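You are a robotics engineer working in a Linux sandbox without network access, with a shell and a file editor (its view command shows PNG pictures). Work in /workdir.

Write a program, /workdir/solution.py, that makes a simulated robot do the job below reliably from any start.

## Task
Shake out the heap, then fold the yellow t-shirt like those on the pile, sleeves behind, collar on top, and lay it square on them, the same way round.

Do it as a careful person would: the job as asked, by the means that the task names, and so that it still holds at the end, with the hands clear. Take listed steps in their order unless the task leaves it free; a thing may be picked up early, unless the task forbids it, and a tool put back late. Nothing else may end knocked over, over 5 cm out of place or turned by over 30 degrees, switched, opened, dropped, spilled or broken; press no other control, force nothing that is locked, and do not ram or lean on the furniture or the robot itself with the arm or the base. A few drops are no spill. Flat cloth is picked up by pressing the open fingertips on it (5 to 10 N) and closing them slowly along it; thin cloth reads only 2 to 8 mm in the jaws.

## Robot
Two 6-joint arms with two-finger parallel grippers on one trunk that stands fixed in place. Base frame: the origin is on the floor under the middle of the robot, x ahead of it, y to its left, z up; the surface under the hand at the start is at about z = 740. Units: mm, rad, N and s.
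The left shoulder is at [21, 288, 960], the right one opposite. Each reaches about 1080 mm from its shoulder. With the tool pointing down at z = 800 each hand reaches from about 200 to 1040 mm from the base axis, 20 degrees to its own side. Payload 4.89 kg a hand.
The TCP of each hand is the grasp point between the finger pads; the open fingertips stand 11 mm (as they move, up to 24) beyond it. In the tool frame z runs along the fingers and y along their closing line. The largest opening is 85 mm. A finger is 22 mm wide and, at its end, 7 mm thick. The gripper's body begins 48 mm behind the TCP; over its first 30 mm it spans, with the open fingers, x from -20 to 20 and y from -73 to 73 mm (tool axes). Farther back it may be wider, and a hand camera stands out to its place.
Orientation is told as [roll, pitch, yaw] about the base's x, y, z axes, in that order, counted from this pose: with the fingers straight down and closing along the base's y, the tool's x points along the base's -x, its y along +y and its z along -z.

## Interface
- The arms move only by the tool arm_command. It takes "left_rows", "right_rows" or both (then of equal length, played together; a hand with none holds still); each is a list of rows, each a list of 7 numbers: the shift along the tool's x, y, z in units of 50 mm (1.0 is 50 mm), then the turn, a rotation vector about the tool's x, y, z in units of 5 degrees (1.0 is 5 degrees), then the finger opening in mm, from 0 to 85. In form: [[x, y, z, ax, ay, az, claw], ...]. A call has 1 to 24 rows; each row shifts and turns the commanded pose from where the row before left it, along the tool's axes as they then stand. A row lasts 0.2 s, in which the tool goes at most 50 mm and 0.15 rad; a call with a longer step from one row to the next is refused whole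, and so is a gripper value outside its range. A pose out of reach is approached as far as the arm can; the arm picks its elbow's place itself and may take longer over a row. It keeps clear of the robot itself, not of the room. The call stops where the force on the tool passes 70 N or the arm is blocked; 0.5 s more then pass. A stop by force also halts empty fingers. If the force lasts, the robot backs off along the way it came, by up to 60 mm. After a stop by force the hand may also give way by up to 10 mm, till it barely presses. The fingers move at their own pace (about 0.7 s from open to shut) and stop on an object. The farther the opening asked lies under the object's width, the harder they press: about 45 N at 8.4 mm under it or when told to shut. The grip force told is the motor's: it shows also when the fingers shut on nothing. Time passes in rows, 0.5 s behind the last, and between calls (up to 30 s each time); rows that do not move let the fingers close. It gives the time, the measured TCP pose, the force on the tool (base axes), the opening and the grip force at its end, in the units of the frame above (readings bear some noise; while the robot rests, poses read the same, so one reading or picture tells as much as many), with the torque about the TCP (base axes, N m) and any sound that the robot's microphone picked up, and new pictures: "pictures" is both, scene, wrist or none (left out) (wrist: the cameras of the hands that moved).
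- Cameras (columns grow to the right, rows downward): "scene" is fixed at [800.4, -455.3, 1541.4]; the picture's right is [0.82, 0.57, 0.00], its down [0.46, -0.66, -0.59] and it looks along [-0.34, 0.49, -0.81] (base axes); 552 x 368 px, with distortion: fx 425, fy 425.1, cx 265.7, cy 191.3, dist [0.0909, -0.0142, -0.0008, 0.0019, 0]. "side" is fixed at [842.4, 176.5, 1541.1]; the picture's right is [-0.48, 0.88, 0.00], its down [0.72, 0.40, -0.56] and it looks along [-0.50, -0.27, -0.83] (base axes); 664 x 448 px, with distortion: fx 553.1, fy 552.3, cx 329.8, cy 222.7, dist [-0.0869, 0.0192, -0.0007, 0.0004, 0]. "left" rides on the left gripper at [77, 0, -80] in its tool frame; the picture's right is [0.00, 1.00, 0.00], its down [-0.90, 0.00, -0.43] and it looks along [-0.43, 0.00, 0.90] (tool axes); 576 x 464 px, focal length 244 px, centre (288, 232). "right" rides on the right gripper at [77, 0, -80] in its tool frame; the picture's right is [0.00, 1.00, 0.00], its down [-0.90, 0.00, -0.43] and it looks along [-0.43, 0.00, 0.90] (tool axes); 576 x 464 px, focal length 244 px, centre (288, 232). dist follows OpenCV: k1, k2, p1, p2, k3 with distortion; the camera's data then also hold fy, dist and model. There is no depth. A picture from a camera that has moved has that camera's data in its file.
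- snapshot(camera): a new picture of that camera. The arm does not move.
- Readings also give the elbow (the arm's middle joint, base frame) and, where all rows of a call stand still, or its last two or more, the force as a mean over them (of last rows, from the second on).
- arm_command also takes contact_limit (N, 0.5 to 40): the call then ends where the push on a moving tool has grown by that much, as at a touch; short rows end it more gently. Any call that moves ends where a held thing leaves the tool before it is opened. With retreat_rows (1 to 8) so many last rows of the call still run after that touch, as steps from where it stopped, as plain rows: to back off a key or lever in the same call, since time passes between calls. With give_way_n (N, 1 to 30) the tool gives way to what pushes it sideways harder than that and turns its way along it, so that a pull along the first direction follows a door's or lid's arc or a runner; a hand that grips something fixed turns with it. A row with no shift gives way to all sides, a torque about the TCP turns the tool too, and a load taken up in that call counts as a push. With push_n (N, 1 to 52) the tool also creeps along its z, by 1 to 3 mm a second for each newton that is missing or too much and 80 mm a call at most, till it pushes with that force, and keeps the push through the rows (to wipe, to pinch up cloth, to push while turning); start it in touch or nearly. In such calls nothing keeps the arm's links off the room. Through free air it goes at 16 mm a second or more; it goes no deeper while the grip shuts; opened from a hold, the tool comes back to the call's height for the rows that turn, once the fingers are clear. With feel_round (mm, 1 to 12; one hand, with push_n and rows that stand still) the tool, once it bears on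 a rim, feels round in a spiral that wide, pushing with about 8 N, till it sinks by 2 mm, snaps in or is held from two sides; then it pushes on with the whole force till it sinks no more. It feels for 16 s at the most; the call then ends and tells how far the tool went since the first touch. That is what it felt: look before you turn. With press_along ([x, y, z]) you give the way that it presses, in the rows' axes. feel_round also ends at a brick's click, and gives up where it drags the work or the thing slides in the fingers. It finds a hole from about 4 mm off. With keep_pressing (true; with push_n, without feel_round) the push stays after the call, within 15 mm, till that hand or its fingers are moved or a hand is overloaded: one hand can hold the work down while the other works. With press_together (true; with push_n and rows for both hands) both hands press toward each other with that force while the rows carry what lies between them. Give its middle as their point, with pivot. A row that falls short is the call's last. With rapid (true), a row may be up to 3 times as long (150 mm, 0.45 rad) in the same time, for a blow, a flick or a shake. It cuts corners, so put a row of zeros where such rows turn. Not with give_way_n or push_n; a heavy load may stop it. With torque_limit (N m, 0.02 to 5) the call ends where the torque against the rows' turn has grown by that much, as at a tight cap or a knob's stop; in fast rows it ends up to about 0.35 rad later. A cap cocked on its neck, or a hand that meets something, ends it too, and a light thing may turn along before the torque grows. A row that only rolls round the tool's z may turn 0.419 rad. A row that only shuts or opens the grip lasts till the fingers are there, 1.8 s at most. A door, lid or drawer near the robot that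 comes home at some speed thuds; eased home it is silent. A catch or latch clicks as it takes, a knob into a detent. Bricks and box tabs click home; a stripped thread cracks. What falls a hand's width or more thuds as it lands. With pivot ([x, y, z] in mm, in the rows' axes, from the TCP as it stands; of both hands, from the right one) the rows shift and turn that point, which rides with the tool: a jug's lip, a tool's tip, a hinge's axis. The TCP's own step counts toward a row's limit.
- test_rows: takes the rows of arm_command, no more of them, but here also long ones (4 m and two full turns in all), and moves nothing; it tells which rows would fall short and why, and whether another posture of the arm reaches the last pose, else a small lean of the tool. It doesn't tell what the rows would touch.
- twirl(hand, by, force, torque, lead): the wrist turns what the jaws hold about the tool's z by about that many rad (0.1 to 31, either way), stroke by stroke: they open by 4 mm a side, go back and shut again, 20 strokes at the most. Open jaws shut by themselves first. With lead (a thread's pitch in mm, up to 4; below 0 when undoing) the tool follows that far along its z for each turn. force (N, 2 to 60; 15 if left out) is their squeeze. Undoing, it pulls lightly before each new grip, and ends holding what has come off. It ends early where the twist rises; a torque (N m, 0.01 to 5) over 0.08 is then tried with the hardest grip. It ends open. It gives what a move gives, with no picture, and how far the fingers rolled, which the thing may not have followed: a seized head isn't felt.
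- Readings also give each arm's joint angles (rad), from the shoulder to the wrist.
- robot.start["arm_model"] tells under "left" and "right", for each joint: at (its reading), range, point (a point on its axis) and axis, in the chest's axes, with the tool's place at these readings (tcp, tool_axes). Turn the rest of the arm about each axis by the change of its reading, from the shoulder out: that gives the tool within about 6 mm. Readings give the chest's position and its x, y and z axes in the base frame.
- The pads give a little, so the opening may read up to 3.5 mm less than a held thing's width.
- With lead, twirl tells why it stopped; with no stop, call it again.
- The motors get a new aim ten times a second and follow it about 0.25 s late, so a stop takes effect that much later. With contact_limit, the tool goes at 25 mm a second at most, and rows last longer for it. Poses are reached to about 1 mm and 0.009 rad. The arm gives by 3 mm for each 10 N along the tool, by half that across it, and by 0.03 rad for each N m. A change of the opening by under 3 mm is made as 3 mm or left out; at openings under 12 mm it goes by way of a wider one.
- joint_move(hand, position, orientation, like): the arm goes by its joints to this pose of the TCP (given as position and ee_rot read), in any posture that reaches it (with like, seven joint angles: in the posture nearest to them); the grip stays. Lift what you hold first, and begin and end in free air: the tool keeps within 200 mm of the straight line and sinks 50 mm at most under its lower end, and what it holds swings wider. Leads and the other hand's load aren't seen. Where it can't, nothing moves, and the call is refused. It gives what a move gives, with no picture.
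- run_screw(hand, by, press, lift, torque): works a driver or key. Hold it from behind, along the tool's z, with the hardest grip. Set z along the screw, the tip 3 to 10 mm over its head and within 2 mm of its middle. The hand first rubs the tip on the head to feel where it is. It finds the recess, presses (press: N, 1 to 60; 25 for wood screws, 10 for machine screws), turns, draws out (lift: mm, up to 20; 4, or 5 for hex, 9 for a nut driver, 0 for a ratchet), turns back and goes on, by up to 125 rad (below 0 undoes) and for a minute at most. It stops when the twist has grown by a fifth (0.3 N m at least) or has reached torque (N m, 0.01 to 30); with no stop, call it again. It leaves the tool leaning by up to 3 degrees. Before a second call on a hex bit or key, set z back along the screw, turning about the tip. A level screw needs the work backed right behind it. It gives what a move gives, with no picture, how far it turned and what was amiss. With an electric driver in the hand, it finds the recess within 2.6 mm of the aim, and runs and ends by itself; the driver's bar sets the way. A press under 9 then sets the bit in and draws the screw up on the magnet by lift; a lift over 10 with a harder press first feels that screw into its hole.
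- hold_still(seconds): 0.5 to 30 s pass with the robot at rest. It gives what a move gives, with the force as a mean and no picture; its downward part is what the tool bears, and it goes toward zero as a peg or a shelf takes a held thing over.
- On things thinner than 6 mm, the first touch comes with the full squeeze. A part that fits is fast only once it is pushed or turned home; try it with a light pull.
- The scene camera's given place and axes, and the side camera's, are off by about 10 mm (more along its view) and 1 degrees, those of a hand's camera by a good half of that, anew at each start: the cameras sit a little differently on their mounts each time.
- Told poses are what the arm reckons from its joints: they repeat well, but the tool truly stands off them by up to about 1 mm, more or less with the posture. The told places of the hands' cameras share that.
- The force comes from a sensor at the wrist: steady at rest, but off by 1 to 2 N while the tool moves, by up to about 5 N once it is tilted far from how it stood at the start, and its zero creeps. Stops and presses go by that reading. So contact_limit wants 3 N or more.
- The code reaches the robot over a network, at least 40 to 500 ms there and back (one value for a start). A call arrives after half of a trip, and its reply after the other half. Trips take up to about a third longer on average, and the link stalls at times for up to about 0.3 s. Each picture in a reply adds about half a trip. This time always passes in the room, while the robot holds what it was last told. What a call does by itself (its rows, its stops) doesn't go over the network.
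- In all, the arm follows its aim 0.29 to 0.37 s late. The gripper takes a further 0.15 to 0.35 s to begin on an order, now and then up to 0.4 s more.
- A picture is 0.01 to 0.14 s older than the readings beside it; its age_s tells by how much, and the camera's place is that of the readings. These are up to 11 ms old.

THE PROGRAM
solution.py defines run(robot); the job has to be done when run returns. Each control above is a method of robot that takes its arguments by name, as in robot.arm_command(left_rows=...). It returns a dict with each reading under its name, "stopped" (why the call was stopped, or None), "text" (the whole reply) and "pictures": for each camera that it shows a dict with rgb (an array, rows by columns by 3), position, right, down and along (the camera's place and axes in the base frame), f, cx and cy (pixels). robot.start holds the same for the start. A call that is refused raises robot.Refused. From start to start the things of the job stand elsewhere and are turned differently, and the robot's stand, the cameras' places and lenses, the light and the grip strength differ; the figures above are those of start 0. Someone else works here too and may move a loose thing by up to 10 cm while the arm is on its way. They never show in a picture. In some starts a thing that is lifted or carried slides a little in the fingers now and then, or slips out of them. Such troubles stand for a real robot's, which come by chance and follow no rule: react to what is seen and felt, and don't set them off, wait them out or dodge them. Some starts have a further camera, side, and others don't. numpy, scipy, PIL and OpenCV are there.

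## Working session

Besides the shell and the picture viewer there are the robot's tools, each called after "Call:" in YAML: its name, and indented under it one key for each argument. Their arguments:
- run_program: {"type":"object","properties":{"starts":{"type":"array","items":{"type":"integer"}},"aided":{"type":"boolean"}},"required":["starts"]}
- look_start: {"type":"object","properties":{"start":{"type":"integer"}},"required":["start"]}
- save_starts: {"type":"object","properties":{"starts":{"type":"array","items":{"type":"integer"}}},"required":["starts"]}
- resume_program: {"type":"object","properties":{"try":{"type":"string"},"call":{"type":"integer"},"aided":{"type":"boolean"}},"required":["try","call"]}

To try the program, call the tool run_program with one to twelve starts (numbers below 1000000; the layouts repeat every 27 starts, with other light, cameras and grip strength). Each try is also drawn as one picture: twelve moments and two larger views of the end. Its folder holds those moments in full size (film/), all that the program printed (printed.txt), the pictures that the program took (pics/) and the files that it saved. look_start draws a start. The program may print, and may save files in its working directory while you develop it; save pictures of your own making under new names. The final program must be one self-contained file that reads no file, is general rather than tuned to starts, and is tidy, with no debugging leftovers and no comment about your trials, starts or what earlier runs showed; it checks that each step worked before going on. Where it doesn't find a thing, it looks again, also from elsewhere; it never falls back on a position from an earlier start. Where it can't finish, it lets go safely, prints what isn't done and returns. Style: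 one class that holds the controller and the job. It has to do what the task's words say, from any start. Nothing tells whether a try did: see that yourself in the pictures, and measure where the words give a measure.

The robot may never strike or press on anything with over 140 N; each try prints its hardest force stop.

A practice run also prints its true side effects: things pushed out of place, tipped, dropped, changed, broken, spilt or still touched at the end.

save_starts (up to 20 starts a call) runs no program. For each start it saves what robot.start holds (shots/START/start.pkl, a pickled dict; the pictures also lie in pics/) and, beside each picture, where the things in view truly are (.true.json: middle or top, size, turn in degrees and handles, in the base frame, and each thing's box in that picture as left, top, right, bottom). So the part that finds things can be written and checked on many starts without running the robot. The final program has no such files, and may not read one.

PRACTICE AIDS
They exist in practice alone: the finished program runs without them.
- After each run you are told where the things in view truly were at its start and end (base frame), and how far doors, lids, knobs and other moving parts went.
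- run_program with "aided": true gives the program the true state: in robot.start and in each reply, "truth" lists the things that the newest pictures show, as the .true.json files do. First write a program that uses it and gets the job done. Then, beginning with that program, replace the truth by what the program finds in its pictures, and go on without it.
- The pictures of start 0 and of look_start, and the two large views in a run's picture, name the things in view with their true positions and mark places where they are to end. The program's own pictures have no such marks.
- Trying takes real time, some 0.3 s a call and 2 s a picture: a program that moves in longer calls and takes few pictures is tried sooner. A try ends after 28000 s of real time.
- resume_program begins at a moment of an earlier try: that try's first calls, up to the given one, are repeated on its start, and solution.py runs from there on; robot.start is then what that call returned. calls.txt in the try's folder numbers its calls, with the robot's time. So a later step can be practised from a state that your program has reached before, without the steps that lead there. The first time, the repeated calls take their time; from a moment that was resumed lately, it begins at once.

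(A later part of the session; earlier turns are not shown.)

View /workdir/tmp/v.jpg

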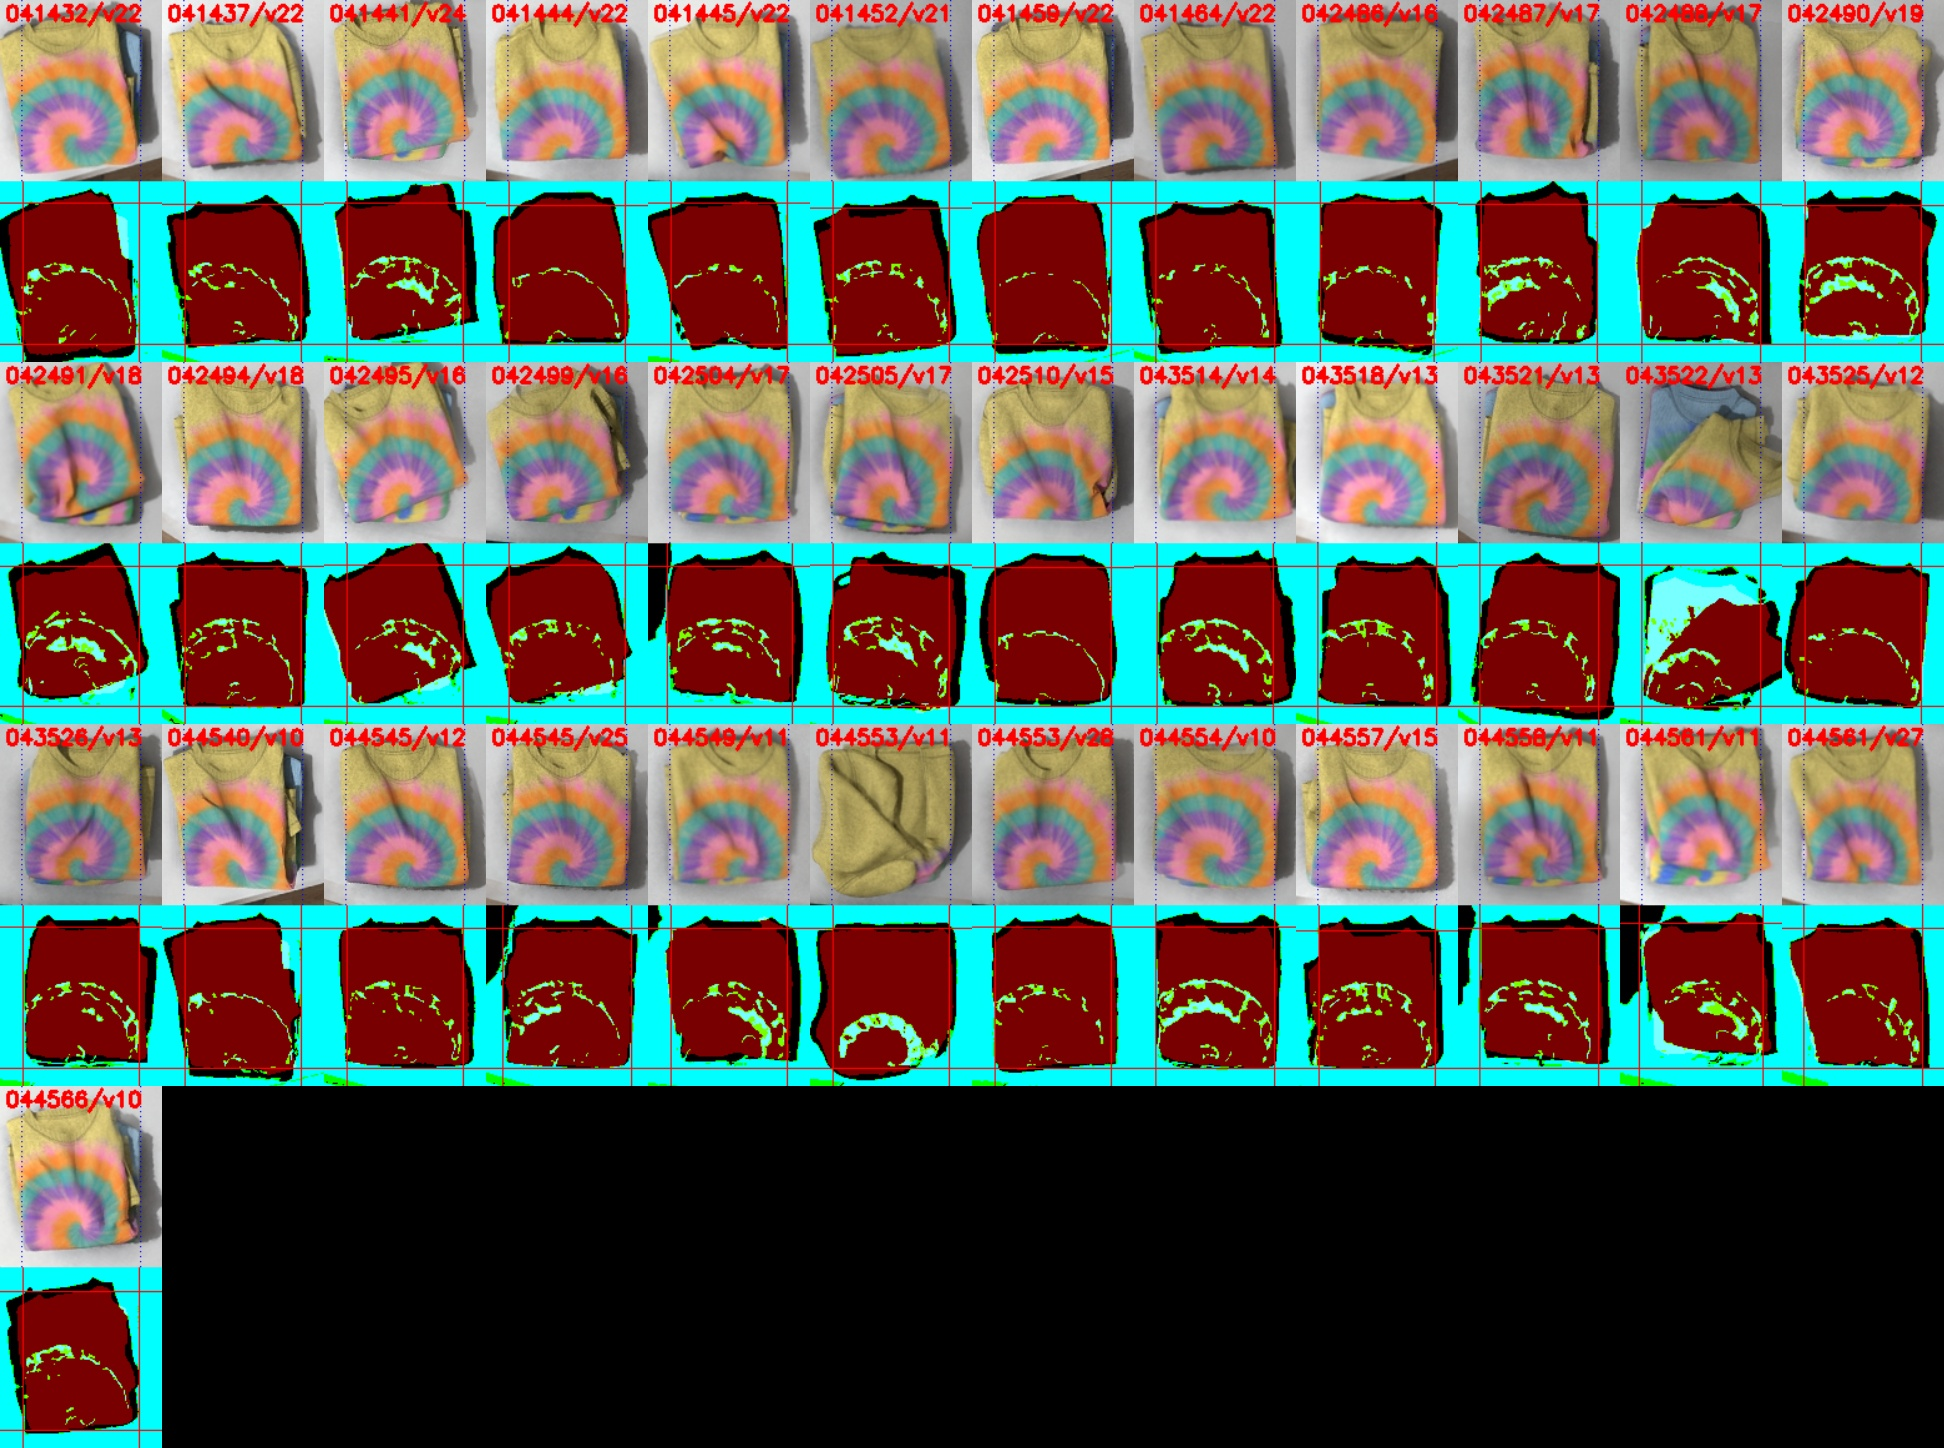

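```bash
cd /workdir; wc -l src/main.py; sed -n 1,420p src/main.py
```

```text
1446 src/main.py
"""Shake out a heaped T-shirt, fold it, and lay it on the pile of folded shirts.

Lengths are in mm and angles in rad.
A pose is [x, y, z, yaw, lean x, lean y, opening], told for the tips of the shut fingers.
A station is a pose with an eighth number: how far the hand may lean from it to stay in reach.
A track is the list of stations that one hand goes through.
A frame is [x, y, heading]; a shirt's frame lies mid-hem (or mid-fold) and heads for the collar.
A grip on the folded shirt is (hand, side of the corner, skew of the fingers, roll of the hand).
A stage is a frame of the folded shirt, then the hand's way back, its height and its opening.
"""
import itertools
import warnings

import cv2
import numpy as np
from scipy import ndimage
from scipy.optimize import least_squares
from scipy.spatial.distance import cdist
from scipy.spatial.transform import Rotation

HANDS = ('left', 'right')
SIDE = {'left': 1, 'right': -1}
BASE = {hand: np.array([60.0, 420.0 * SIDE[hand], 960.0]) for hand in HANDS}
PARK = {hand: np.array([430.0, 560.0 * SIDE[hand], 1060, 0, 0, 0, 85]) for hand in HANDS}
UP = np.array([0.0, 0.0, 1.0])
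POINTING_DOWN = np.diag([-1.0, 1.0, -1.0])
FINGERTIP = 24.0
HAND_BALLS = np.array([
    (0, 0, -16, 24), (0, 0, -49, 32), (0, 35, -84, 30), (0, -35, -84, 30), (77, 0, -109, 28),
    (-48, 0, -124, 26), (0, 0, -124, 44), (0, 0, -164, 44), (0, 0, -214, 46), (0, 0, -266, 48),
    (0, 0, -314, 46)], float)
LEANS = np.array([(0.0, 0.0)] + [
    (size * np.cos(turn), size * np.sin(turn))
    for size, count in ((0.2, 8), (0.4, 8), (0.6, 12), (0.85, 12), (1.1, 12))
    for turn in np.arange(count) * 2 * np.pi / count])
HARMLESS_STOPS = ('left the tool', 'as was asked', 'near the other arm')
PRESSED, LANDING, FREE = 0.0, 0.45, 1.0
FINGERS_IN_PICTURE = np.array([
    (0, 335), (90, 325), (145, 262), (230, 262), (240, 330), (228, 392), (348, 392), (336, 330),
    (346, 262), (431, 262), (486, 325), (576, 335), (576, 464), (0, 464)])

TABLE = 740.0
CRUISE = 140.0
CELL = 2.0
YELLOW, BLUE = 54, 210
PALE_BAND = cv2.getStructuringElement(cv2.MORPH_ELLIPSE, (13, 13))

HALF_WIDTH = 154.0
LENGTH = 436.0
HEM_CORNER = np.array([18.0, HALF_WIDTH])
CUFF = np.array([320.0, 210.0])
SHOULDERS = np.array([(LENGTH - 22, 74), (LENGTH - 22, -74)])
HEM_EDGES = [[(110, HALF_WIDTH), (0, HALF_WIDTH), (0, -HALF_WIDTH), (110, -HALF_WIDTH)]]
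BODY_EDGES = [[(220, 161), (0, 158), (0, -158), (220, -161)]]
FLAT_OUTLINE = [(0, HALF_WIDTH), CUFF, (LENGTH, 50), (LENGTH, -50), CUFF * (1, -1), (0, -HALF_WIDTH)]

JAW = 36.0
CORNER_INSET = 18.0
HEM_INSET = -2.0
HEM_HOLD = 14.0
CUFF_INSET = 8.0
SLEEVE_SLACK = 30.0
HEM_SLACK = 18.0
SHOULDER_INSET = 10.0
SHOULDER_HOLD = 19.0
SHOULDER_BEYOND = 18.0
CUFF_SPAN = 400.0
ARC = ((0.15, 0.33), (0.5, 0.42), (0.85, 0.24))
SWEEP = 45.0
SHOULDER_SWEEP = 34.0
LAND_LEAN = 0.4
SOLO_COST = 8.0
JUT = 17.0
TOLERANCE = 24.0
WRINKLES = 0.0152
RESERVE = 12.0
SLIDE_COST = 5.0
SLIDE_PUSH = 3.5
SAFE_PUSH = 50.0
SKEW_COST = 3.0
SCOOP_JAW = 46.0
SCOOP_LEAN = 0.8
SCOOP_RUN = 50.0
SCOOP_INSET = 27.0
SCOOP_SKEWS = (0.6, 0.9, 0.3, 1.2, 0.0, 1.5, -0.3, -0.6, -0.9)
SLANTS = np.array([(SCOOP_LEAN + more, aside) for more in (0, 0.15, 0.3, -0.15, -0.3, -0.45, -0.6)
                   for aside in (0, 0.12, -0.12, 0.25, -0.25, 0.4, -0.4)])
DIAGONALS = {1: np.array([211.0, -200.0]), -1: np.array([247.0, 155.0])}
CORNER_DRIFTS = {1: -8.0, -1: 0.0}
CORNER_COSTS = {1: 3.0, -1: 0.0}
CLIMB = ((1.08, 25), (0.85, 70), (0.6, 90), (0.35, 93), (0.16, 78), (0.05, 44), (0, 22))
RETREAT = ((0, 28), (26, 28), (52, 28), (56, 120))
MAX_ATTEMPTS = 4
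MAX_LAYS = 10
MAX_PINCHES = 4
PINCH_TRIES = 3
SHAKES = 3
SETTLE = 2.0


def wrap(angle):
    return (angle + np.pi) % (2 * np.pi) - np.pi


def heading(vector):
    return np.arctan2(vector[..., 1], vector[..., 0])


def direction(angle):
    return np.stack([np.cos(angle), np.sin(angle)], -1)


def length(vector):
    return np.linalg.norm(vector, axis=-1)


def turned(points, angle):
    x, y = np.moveaxis(np.asarray(points, float), -1, 0)
    cos, sin = np.cos(angle), np.sin(angle)
    return np.stack([x * cos - y * sin, x * sin + y * cos], -1)


def to_world(frame, points):
    return frame[..., :2] + turned(points, frame[..., 2])


def to_frame(frame, points):
    return turned(points - frame[:2], -frame[2])


def dotted(lines, spacing):
    """Points about `spacing` apart along each of these polylines."""
    pieces = [np.linspace(a, b, int(length(b - a) / spacing) + 1, endpoint=False)
              for line in lines for a, b in zip(np.array(line[:-1]), np.array(line[1:]))]
    return np.vstack(pieces)


def grid_around(centre, reach, cell):
    steps = np.arange(-reach, reach, cell)
    return np.stack(np.meshgrid(centre[0] + steps, centre[1] + steps), -1)


def leaning(lean):
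    return Rotation.from_rotvec(np.c_[lean[:, 1], -lean[:, 0], np.zeros(len(lean))])


def tool_axes(poses):
    yaw = Rotation.from_rotvec(np.outer(poses[:, 3], UP))
    return (leaning(poses[:, 4:6]) * yaw).as_matrix() @ POINTING_DOWN


def finger_dip(poses):
    """How much lower than the pose's point a leaning hand's half-open fingers reach."""
    return abs(tool_axes(poses)[:, 2, :2]) @ (11, 18)


class ShirtFolder:
    """Drives the two arms and does the job."""

    def __init__(self, robot):
        self.robot = robot
        self.state = robot.start
        self.pose = {hand: PARK[hand].copy() for hand in HANDS}
        self.mounts = {hand: np.zeros(6) for hand in HANDS}
        self.edges = np.zeros((0, 3))
        self.walls = np.zeros((0, 3))
        self.pile = None
        self.shirt_place = None
        self.reserve = 0
        self.random = np.random.default_rng(0)
        self.read_poses()

    # ------------------------------------------------------------------ the arms and their room

    def arm(self, hand, poses):
        """For each pose: the arm's margin to its limits and the room, and balls that cover it."""
        base, side = BASE[hand], SIDE[hand]
        axes = tool_axes(poses)
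        wrist = poses[:, :3] - (242 + FINGERTIP) * axes[:, :, 2]
        away = (wrist - base)[:, :2]
        swing = heading(away) + side * np.arcsin(np.minimum(134 / length(away), 1))
        outward = np.c_[direction(swing), np.zeros(len(poses))]
        across = np.cross(UP, outward)
        link = np.cross(axes[:, :, 2], across)
        link /= length(link)[:, None]
        joint = wrist - 100 * link
        radius, rise = ((joint - base) * outward).sum(1), joint[:, 2] - base[2]
        span = np.hypot(radius, rise)
        bend = np.arccos(np.clip((425 ** 2 + span ** 2 - 392 ** 2) / (850 * span), -1, 1))
        pitch = (np.arctan2(rise, radius) + bend)[:, None]
        upper = 425 * (np.cos(pitch) * outward + np.sin(pitch) * UP)
        offset = side * across
        forearm, elbow = joint + 127 * offset, base + upper - 7 * offset
        centres = [poses[:, :3] + axes @ ball[:3] for ball in HAND_BALLS]
        centres += [joint, joint - 45 * link, joint + 63 * offset, forearm, forearm + 35 * offset]
        centres += [forearm + (elbow - forearm) * part for part in (0.2, 0.4, 0.6, 0.8, 1)]
        centres += [base - 138 * offset + upper * part for part in (0, 0.2, 0.4, 0.6, 0.8, 1)]
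        sizes = np.r_[HAND_BALLS[:, 3], 48, 46, 46, 50, 48, 50, 54, 60, 60, 70, 90, 78, 72, 80, 92, 96]
        centres = np.stack(centres, 1)
        near, size = centres[:, :16], sizes[:16]
        roll = np.arctan2((axes[:, :, 1] * link).sum(1), -(axes[:, :, 0] * link).sum(1))
        margins = [
            802 - span, span - 215, radius - 178, 100 * (2.9 - abs(roll)),
            100 * (3.3 - abs(poses[:, 3] - swing)),
            (near[..., 0] - size - np.where(near[..., 2] < 900, 170, 65)).min(1),
            2 * (near[..., 2] - size - TABLE)[:, 2:].min(1)]
        if self.pile:
            clear = np.maximum(near[..., 2] - self.pile['top'], self.from_pile(near[..., :2]))
            margins.append(2 * (clear - size).min(1))
        for wall in self.walls:
            margins.append((wall[2] - 25 - centres[..., :2] @ wall[:2] - sizes).min(1))
        return np.min(margins, 0), np.dstack([centres, np.tile(sizes, (len(poses), 1))])

    @staticmethod
    def gaps(balls, others):
        """The clearance between each posture of one arm and each posture of the other."""
        a, b = balls.reshape(-1, 4), others.reshape(-1, 4)
        gaps = cdist(a[:, :3], b[:, :3]) - a[:, 3:] - b[:, 3]
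        return gaps.reshape(len(balls), -1, len(others), others.shape[1]).min((1, 3))

    def margin(self, paths, rest):
        """The least margin along these paths, while a hand with none stays at its rest."""
        count = len(next(iter(paths.values())))
        (margins, left), (others, right) = [
            self.arm(hand, paths.get(hand, np.tile(rest[hand], (count, 1)))) for hand in HANDS]
        apart = length(left[:, :, None, :3] - right[:, None, :, :3])
        gaps = apart - left[:, :, None, 3] - right[:, None, :, 3]
        return min(margins.min(), others.min(), gaps.min())

    def is_clear(self, plan):
        """Whether the plan is safe also between its stations, with an idle hand parked."""
        paths = {hand: np.linspace(poses[:-1], poses[1:], 4).reshape(-1, 7)
                 for hand, poses in plan.items()}
        return self.margin(paths, PARK) > -9

    def from_edges(self, points):
        """How far these points lie inside the table's edges."""
        return (self.edges[:, 2] - points @ self.edges[:, :2].T).min(-1)

    def from_pile(self, points):
        """How far these points lie outside the pile."""
        size = self.pile['size']
        beyond = abs(to_frame(self.pile['frame'], points) - (size[0] / 2, 0)) - size / 2
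        return length(np.maximum(beyond, 0)) + np.minimum(beyond.max(-1), 0)

    # ------------------------------------------------------------------ moving

    def read_poses(self):
        """Take the commanded poses from the readings."""
        for hand in HANDS:
            turn = Rotation.from_euler('xyz', self.state[hand + '_ee_rot'])
            fingers = -turn.apply(UP)
            tip = np.array(self.state[hand + '_position']) + FINGERTIP * fingers
            lean = fingers[:2] / np.sinc(np.arccos(min(-fingers[2], 1)) / np.pi)
            yaw = heading((leaning(lean[None]).inv() * turn).apply((1, 0, 0))[0])
            before = self.pose[hand][3]
            self.pose[hand] = np.r_[tip, before + wrap(yaw - before), lean, self.pose[hand][6]]

    def holds(self, hand):
        return self.pose[hand][6] == 0 and 0.9 < self.state[hand + '_finger_gap'] < 40

    def command(self, paths, **options):
        """One call with a row for each pose. Tells whether it ran to its end."""
        for hand, path in paths.items():
            poses = np.vstack([self.pose[hand], path])
            axes = tool_axes(poses)
            back = axes[:-1].transpose(0, 2, 1)
            shifts = back @ np.diff(poses[:, :3] - FINGERTIP * axes[:, :, 2], axis=0)[..., None]
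            turns = Rotation.from_matrix(back @ axes[1:]).as_rotvec()
            rows = np.c_[shifts[..., 0] / 50, np.degrees(turns) / 5, path[:, 6]]
            options[hand + '_rows'] = rows.tolist()
        self.state = self.robot.arm_command(**options)
        self.pose.update({hand: path[-1].copy() for hand, path in paths.items()})
        stopped = self.state['stopped'] or ''
        if not stopped and 'out of reach' not in self.state['text']:
            return True
        self.read_poses()
        if stopped and not any(words in stopped for words in HARMLESS_STOPS):
            raise RuntimeError(stopped)
        return False

    def in_rows(self, ways, step, turn):
        """Cut the hands' ways into rows that they play together."""
        ways = {hand: np.vstack([self.pose[hand], np.array(way)[:, :7]])
                for hand, way in ways.items()}
        moves = np.array([np.diff(way, axis=0) for way in ways.values()])
        turns = abs(moves[..., 3]) + length(moves[..., 4:6])
        counts = np.maximum(length(moves[..., :3]) / step, turns / turn).max(0).astype(int) + 1
        paths = {}
        for hand, way in ways.items():
            paths[hand] = np.vstack([np.linspace(np.r_[a[:6], b[6]], b, count + 1)[1:]
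                                     for a, b, count in zip(way, way[1:], counts)])
        return paths

    def glide(self, ways, step=40, turn=0.14, **options):
        """Go through these poses. If cloth slips out on the way, the hands go on without it."""
        paths = self.in_rows(ways, step, turn)
        now = self.margin({'left': self.pose['left'][None]}, self.pose)
        if self.margin(paths, self.pose) < min(-16, now - 2):
            raise RuntimeError('the way is not clear')
        setbacks = 0
        while len(next(iter(paths.values()))):
            part = {hand: path[:24] for hand, path in paths.items()}
            if self.command(part, **options):
                paths = {hand: path[24:] for hand, path in paths.items()}
                continue
            if 'contact_limit' in options:
                return
            off = sum(length(part[hand][:, :3] - self.pose[hand][:3]) for hand in part)
            rest = {hand: path[off.argmin():] for hand, path in paths.items()}
            setbacks += 1
            if all(length(path[-1, :3] - self.pose[hand][:3]) < 3 * setbacks
                   for hand, path in paths.items()):
                return
            if setbacks > 6:
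                raise RuntimeError('a pose was out of reach')
            if setbacks > 1:
                for hand, path in rest.items():
                    aside = self.pose[hand].copy()
                    aside[:4] += self.random.uniform((-15, -15, 0, -0.2), (15, 15, 20, 0.2))
                    rest[hand] = np.vstack([aside, path])
            paths = self.in_rows(rest, step, turn)

    @staticmethod
    def swing(hand, start, end):
        """Poses on an arc round the arm's base."""
        base, ends = BASE[hand][:2], []
        for pose in (start, end):
            angle = heading(pose[:2] - base)
            ends.append(np.r_[length(pose[:2] - base), angle, pose[2:4], turned(pose[4:6], -angle)])
        way = np.linspace(*ends, 13)[1:]
        return np.c_[base + way[:, :1] * direction(way[:, 1]), way[:, 2:4],
                     turned(way[:, 4:6], way[:, 1]), np.full(len(way), end[6])]

    def routes(self, goal):
        """Routes for both hands: straight, by turns, by way of parking, then by random detours."""
        now = dict(self.pose)
        yield [now, goal]
        for hand in HANDS:
            yield [now, {**now, hand: goal[hand]}, goal]
        for first, second in itertools.product(HANDS, HANDS):
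            yield [now, {**now, first: PARK[first]}, PARK, {**PARK, second: goal[second]}, goal]
        for _ in range(150):
            via = {}
            for hand in HANDS:
                via[hand] = self.swing(hand, now[hand], goal[hand])[self.random.integers(12)]
                via[hand][:6] += self.random.uniform(-1, 1, 6) * (120, 120, 0, 0.5, 0.3, 0.3)
                via[hand][2] += self.random.uniform(0, 150)
            yield [now, via, goal]

    def travel(self, goals):
        """Take the empty hands to these poses. A hand with no goal parks."""
        best = (-np.inf, None)
        for route in self.routes({**PARK, **{hand: pose[:7] for hand, pose in goals.items()}}):
            legs = [{hand: self.swing(hand, a[hand], b[hand]) for hand in HANDS}
                    for a, b in zip(route, route[1:])]
            margin = min(self.margin(leg, PARK) for leg in legs)
            if margin > best[0] + 2:
                best = (margin, legs)
            if margin > -3:
                break
        for leg in best[1]:
            size = max(length((way[-1] - self.pose[hand])[:6] * (1, 1, 1, 250, 250, 250))
                       for hand, way in leg.items())
            every = 1 if size > 700 else 2 if size > 300 else 4
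            self.glide({hand: way[every - 1::every] for hand, way in leg.items()}, 90, 0.35,
                       rapid=True)

    def pinch(self, plan):
        """Go to the plan's first stations and pinch up the cloth at its second ones."""
        self.travel({hand: track[0] for hand, track in plan.items()})
        empty = {hand: track[[0, 1]] for hand, track in plan.items()}
        for _ in range(PINCH_TRIES):
            self.glide(empty)
            rows = {hand: np.tile(self.pose[hand], (4, 1)) for hand in empty}
            for path in rows.values():
                path[-1, 6] = 0
            self.command(rows, push_n=7)
            self.read_poses()
            for hand in plan:
                self.pose[hand][2] -= 2
            empty = {hand: np.array([self.pose[hand], plan[hand][1], plan[hand][1], plan[hand][1]])
                     for hand in plan if not self.holds(hand)}
            if not empty:
                return True
            for way in empty.values():
                way[:3, 2] += 20
        self.glide({hand: [np.r_[self.pose[hand][:6], JAW]] for hand in plan})
        self.glide({hand: track[:1] for hand, track in plan.items()})
        return False

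    def set_down(self, plan, step=35):
        """Carry the cloth through the plan; its last two stations wipe the held edge flat."""
        self.glide({hand: track[:-2] for hand, track in plan.items()}, step)
        held = all(self.holds(hand) for hand in plan)
        self.glide({hand: [np.r_[track[-3, :6], track[-2, 6]]] for hand, track in plan.items()})
        self.glide({hand: track[-2:-1] for hand, track in plan.items()}, 15)
        self.glide({hand: track[-1:] for hand, track in plan.items()})
        return held

    def slide(self, plan):
        """Press the fingertips on the cloth and take it along over the table."""
        self.travel({hand: track[0] for hand, track in plan.items()})
        self.glide({hand: track[1:2] for hand, track in plan.items()})
        paths = self.in_rows({hand: track[[1, 1, 1, 1, 2, 3, 4, 5]] for hand, track in plan.items()},
                             30, 0.14)
        self.command({hand: path[:24] for hand, path in paths.items()}, push_n=SLIDE_PUSH)
        self.read_poses()
        self.glide({hand: track[-1:] for hand, track in plan.items()})

    def let_go(self):
        """Lower whatever is held, open the hands and lift them clear."""
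        self.read_poses()
        for opening, height in ((None, CRUISE), (JAW, None), (JAW, CRUISE)):
            ways = {}
            for hand in HANDS:
                pose = self.pose[hand].copy()
                if opening is None and self.holds(hand):
                    pose[2] = min(pose[2], TABLE + height)
                elif opening and height:
```

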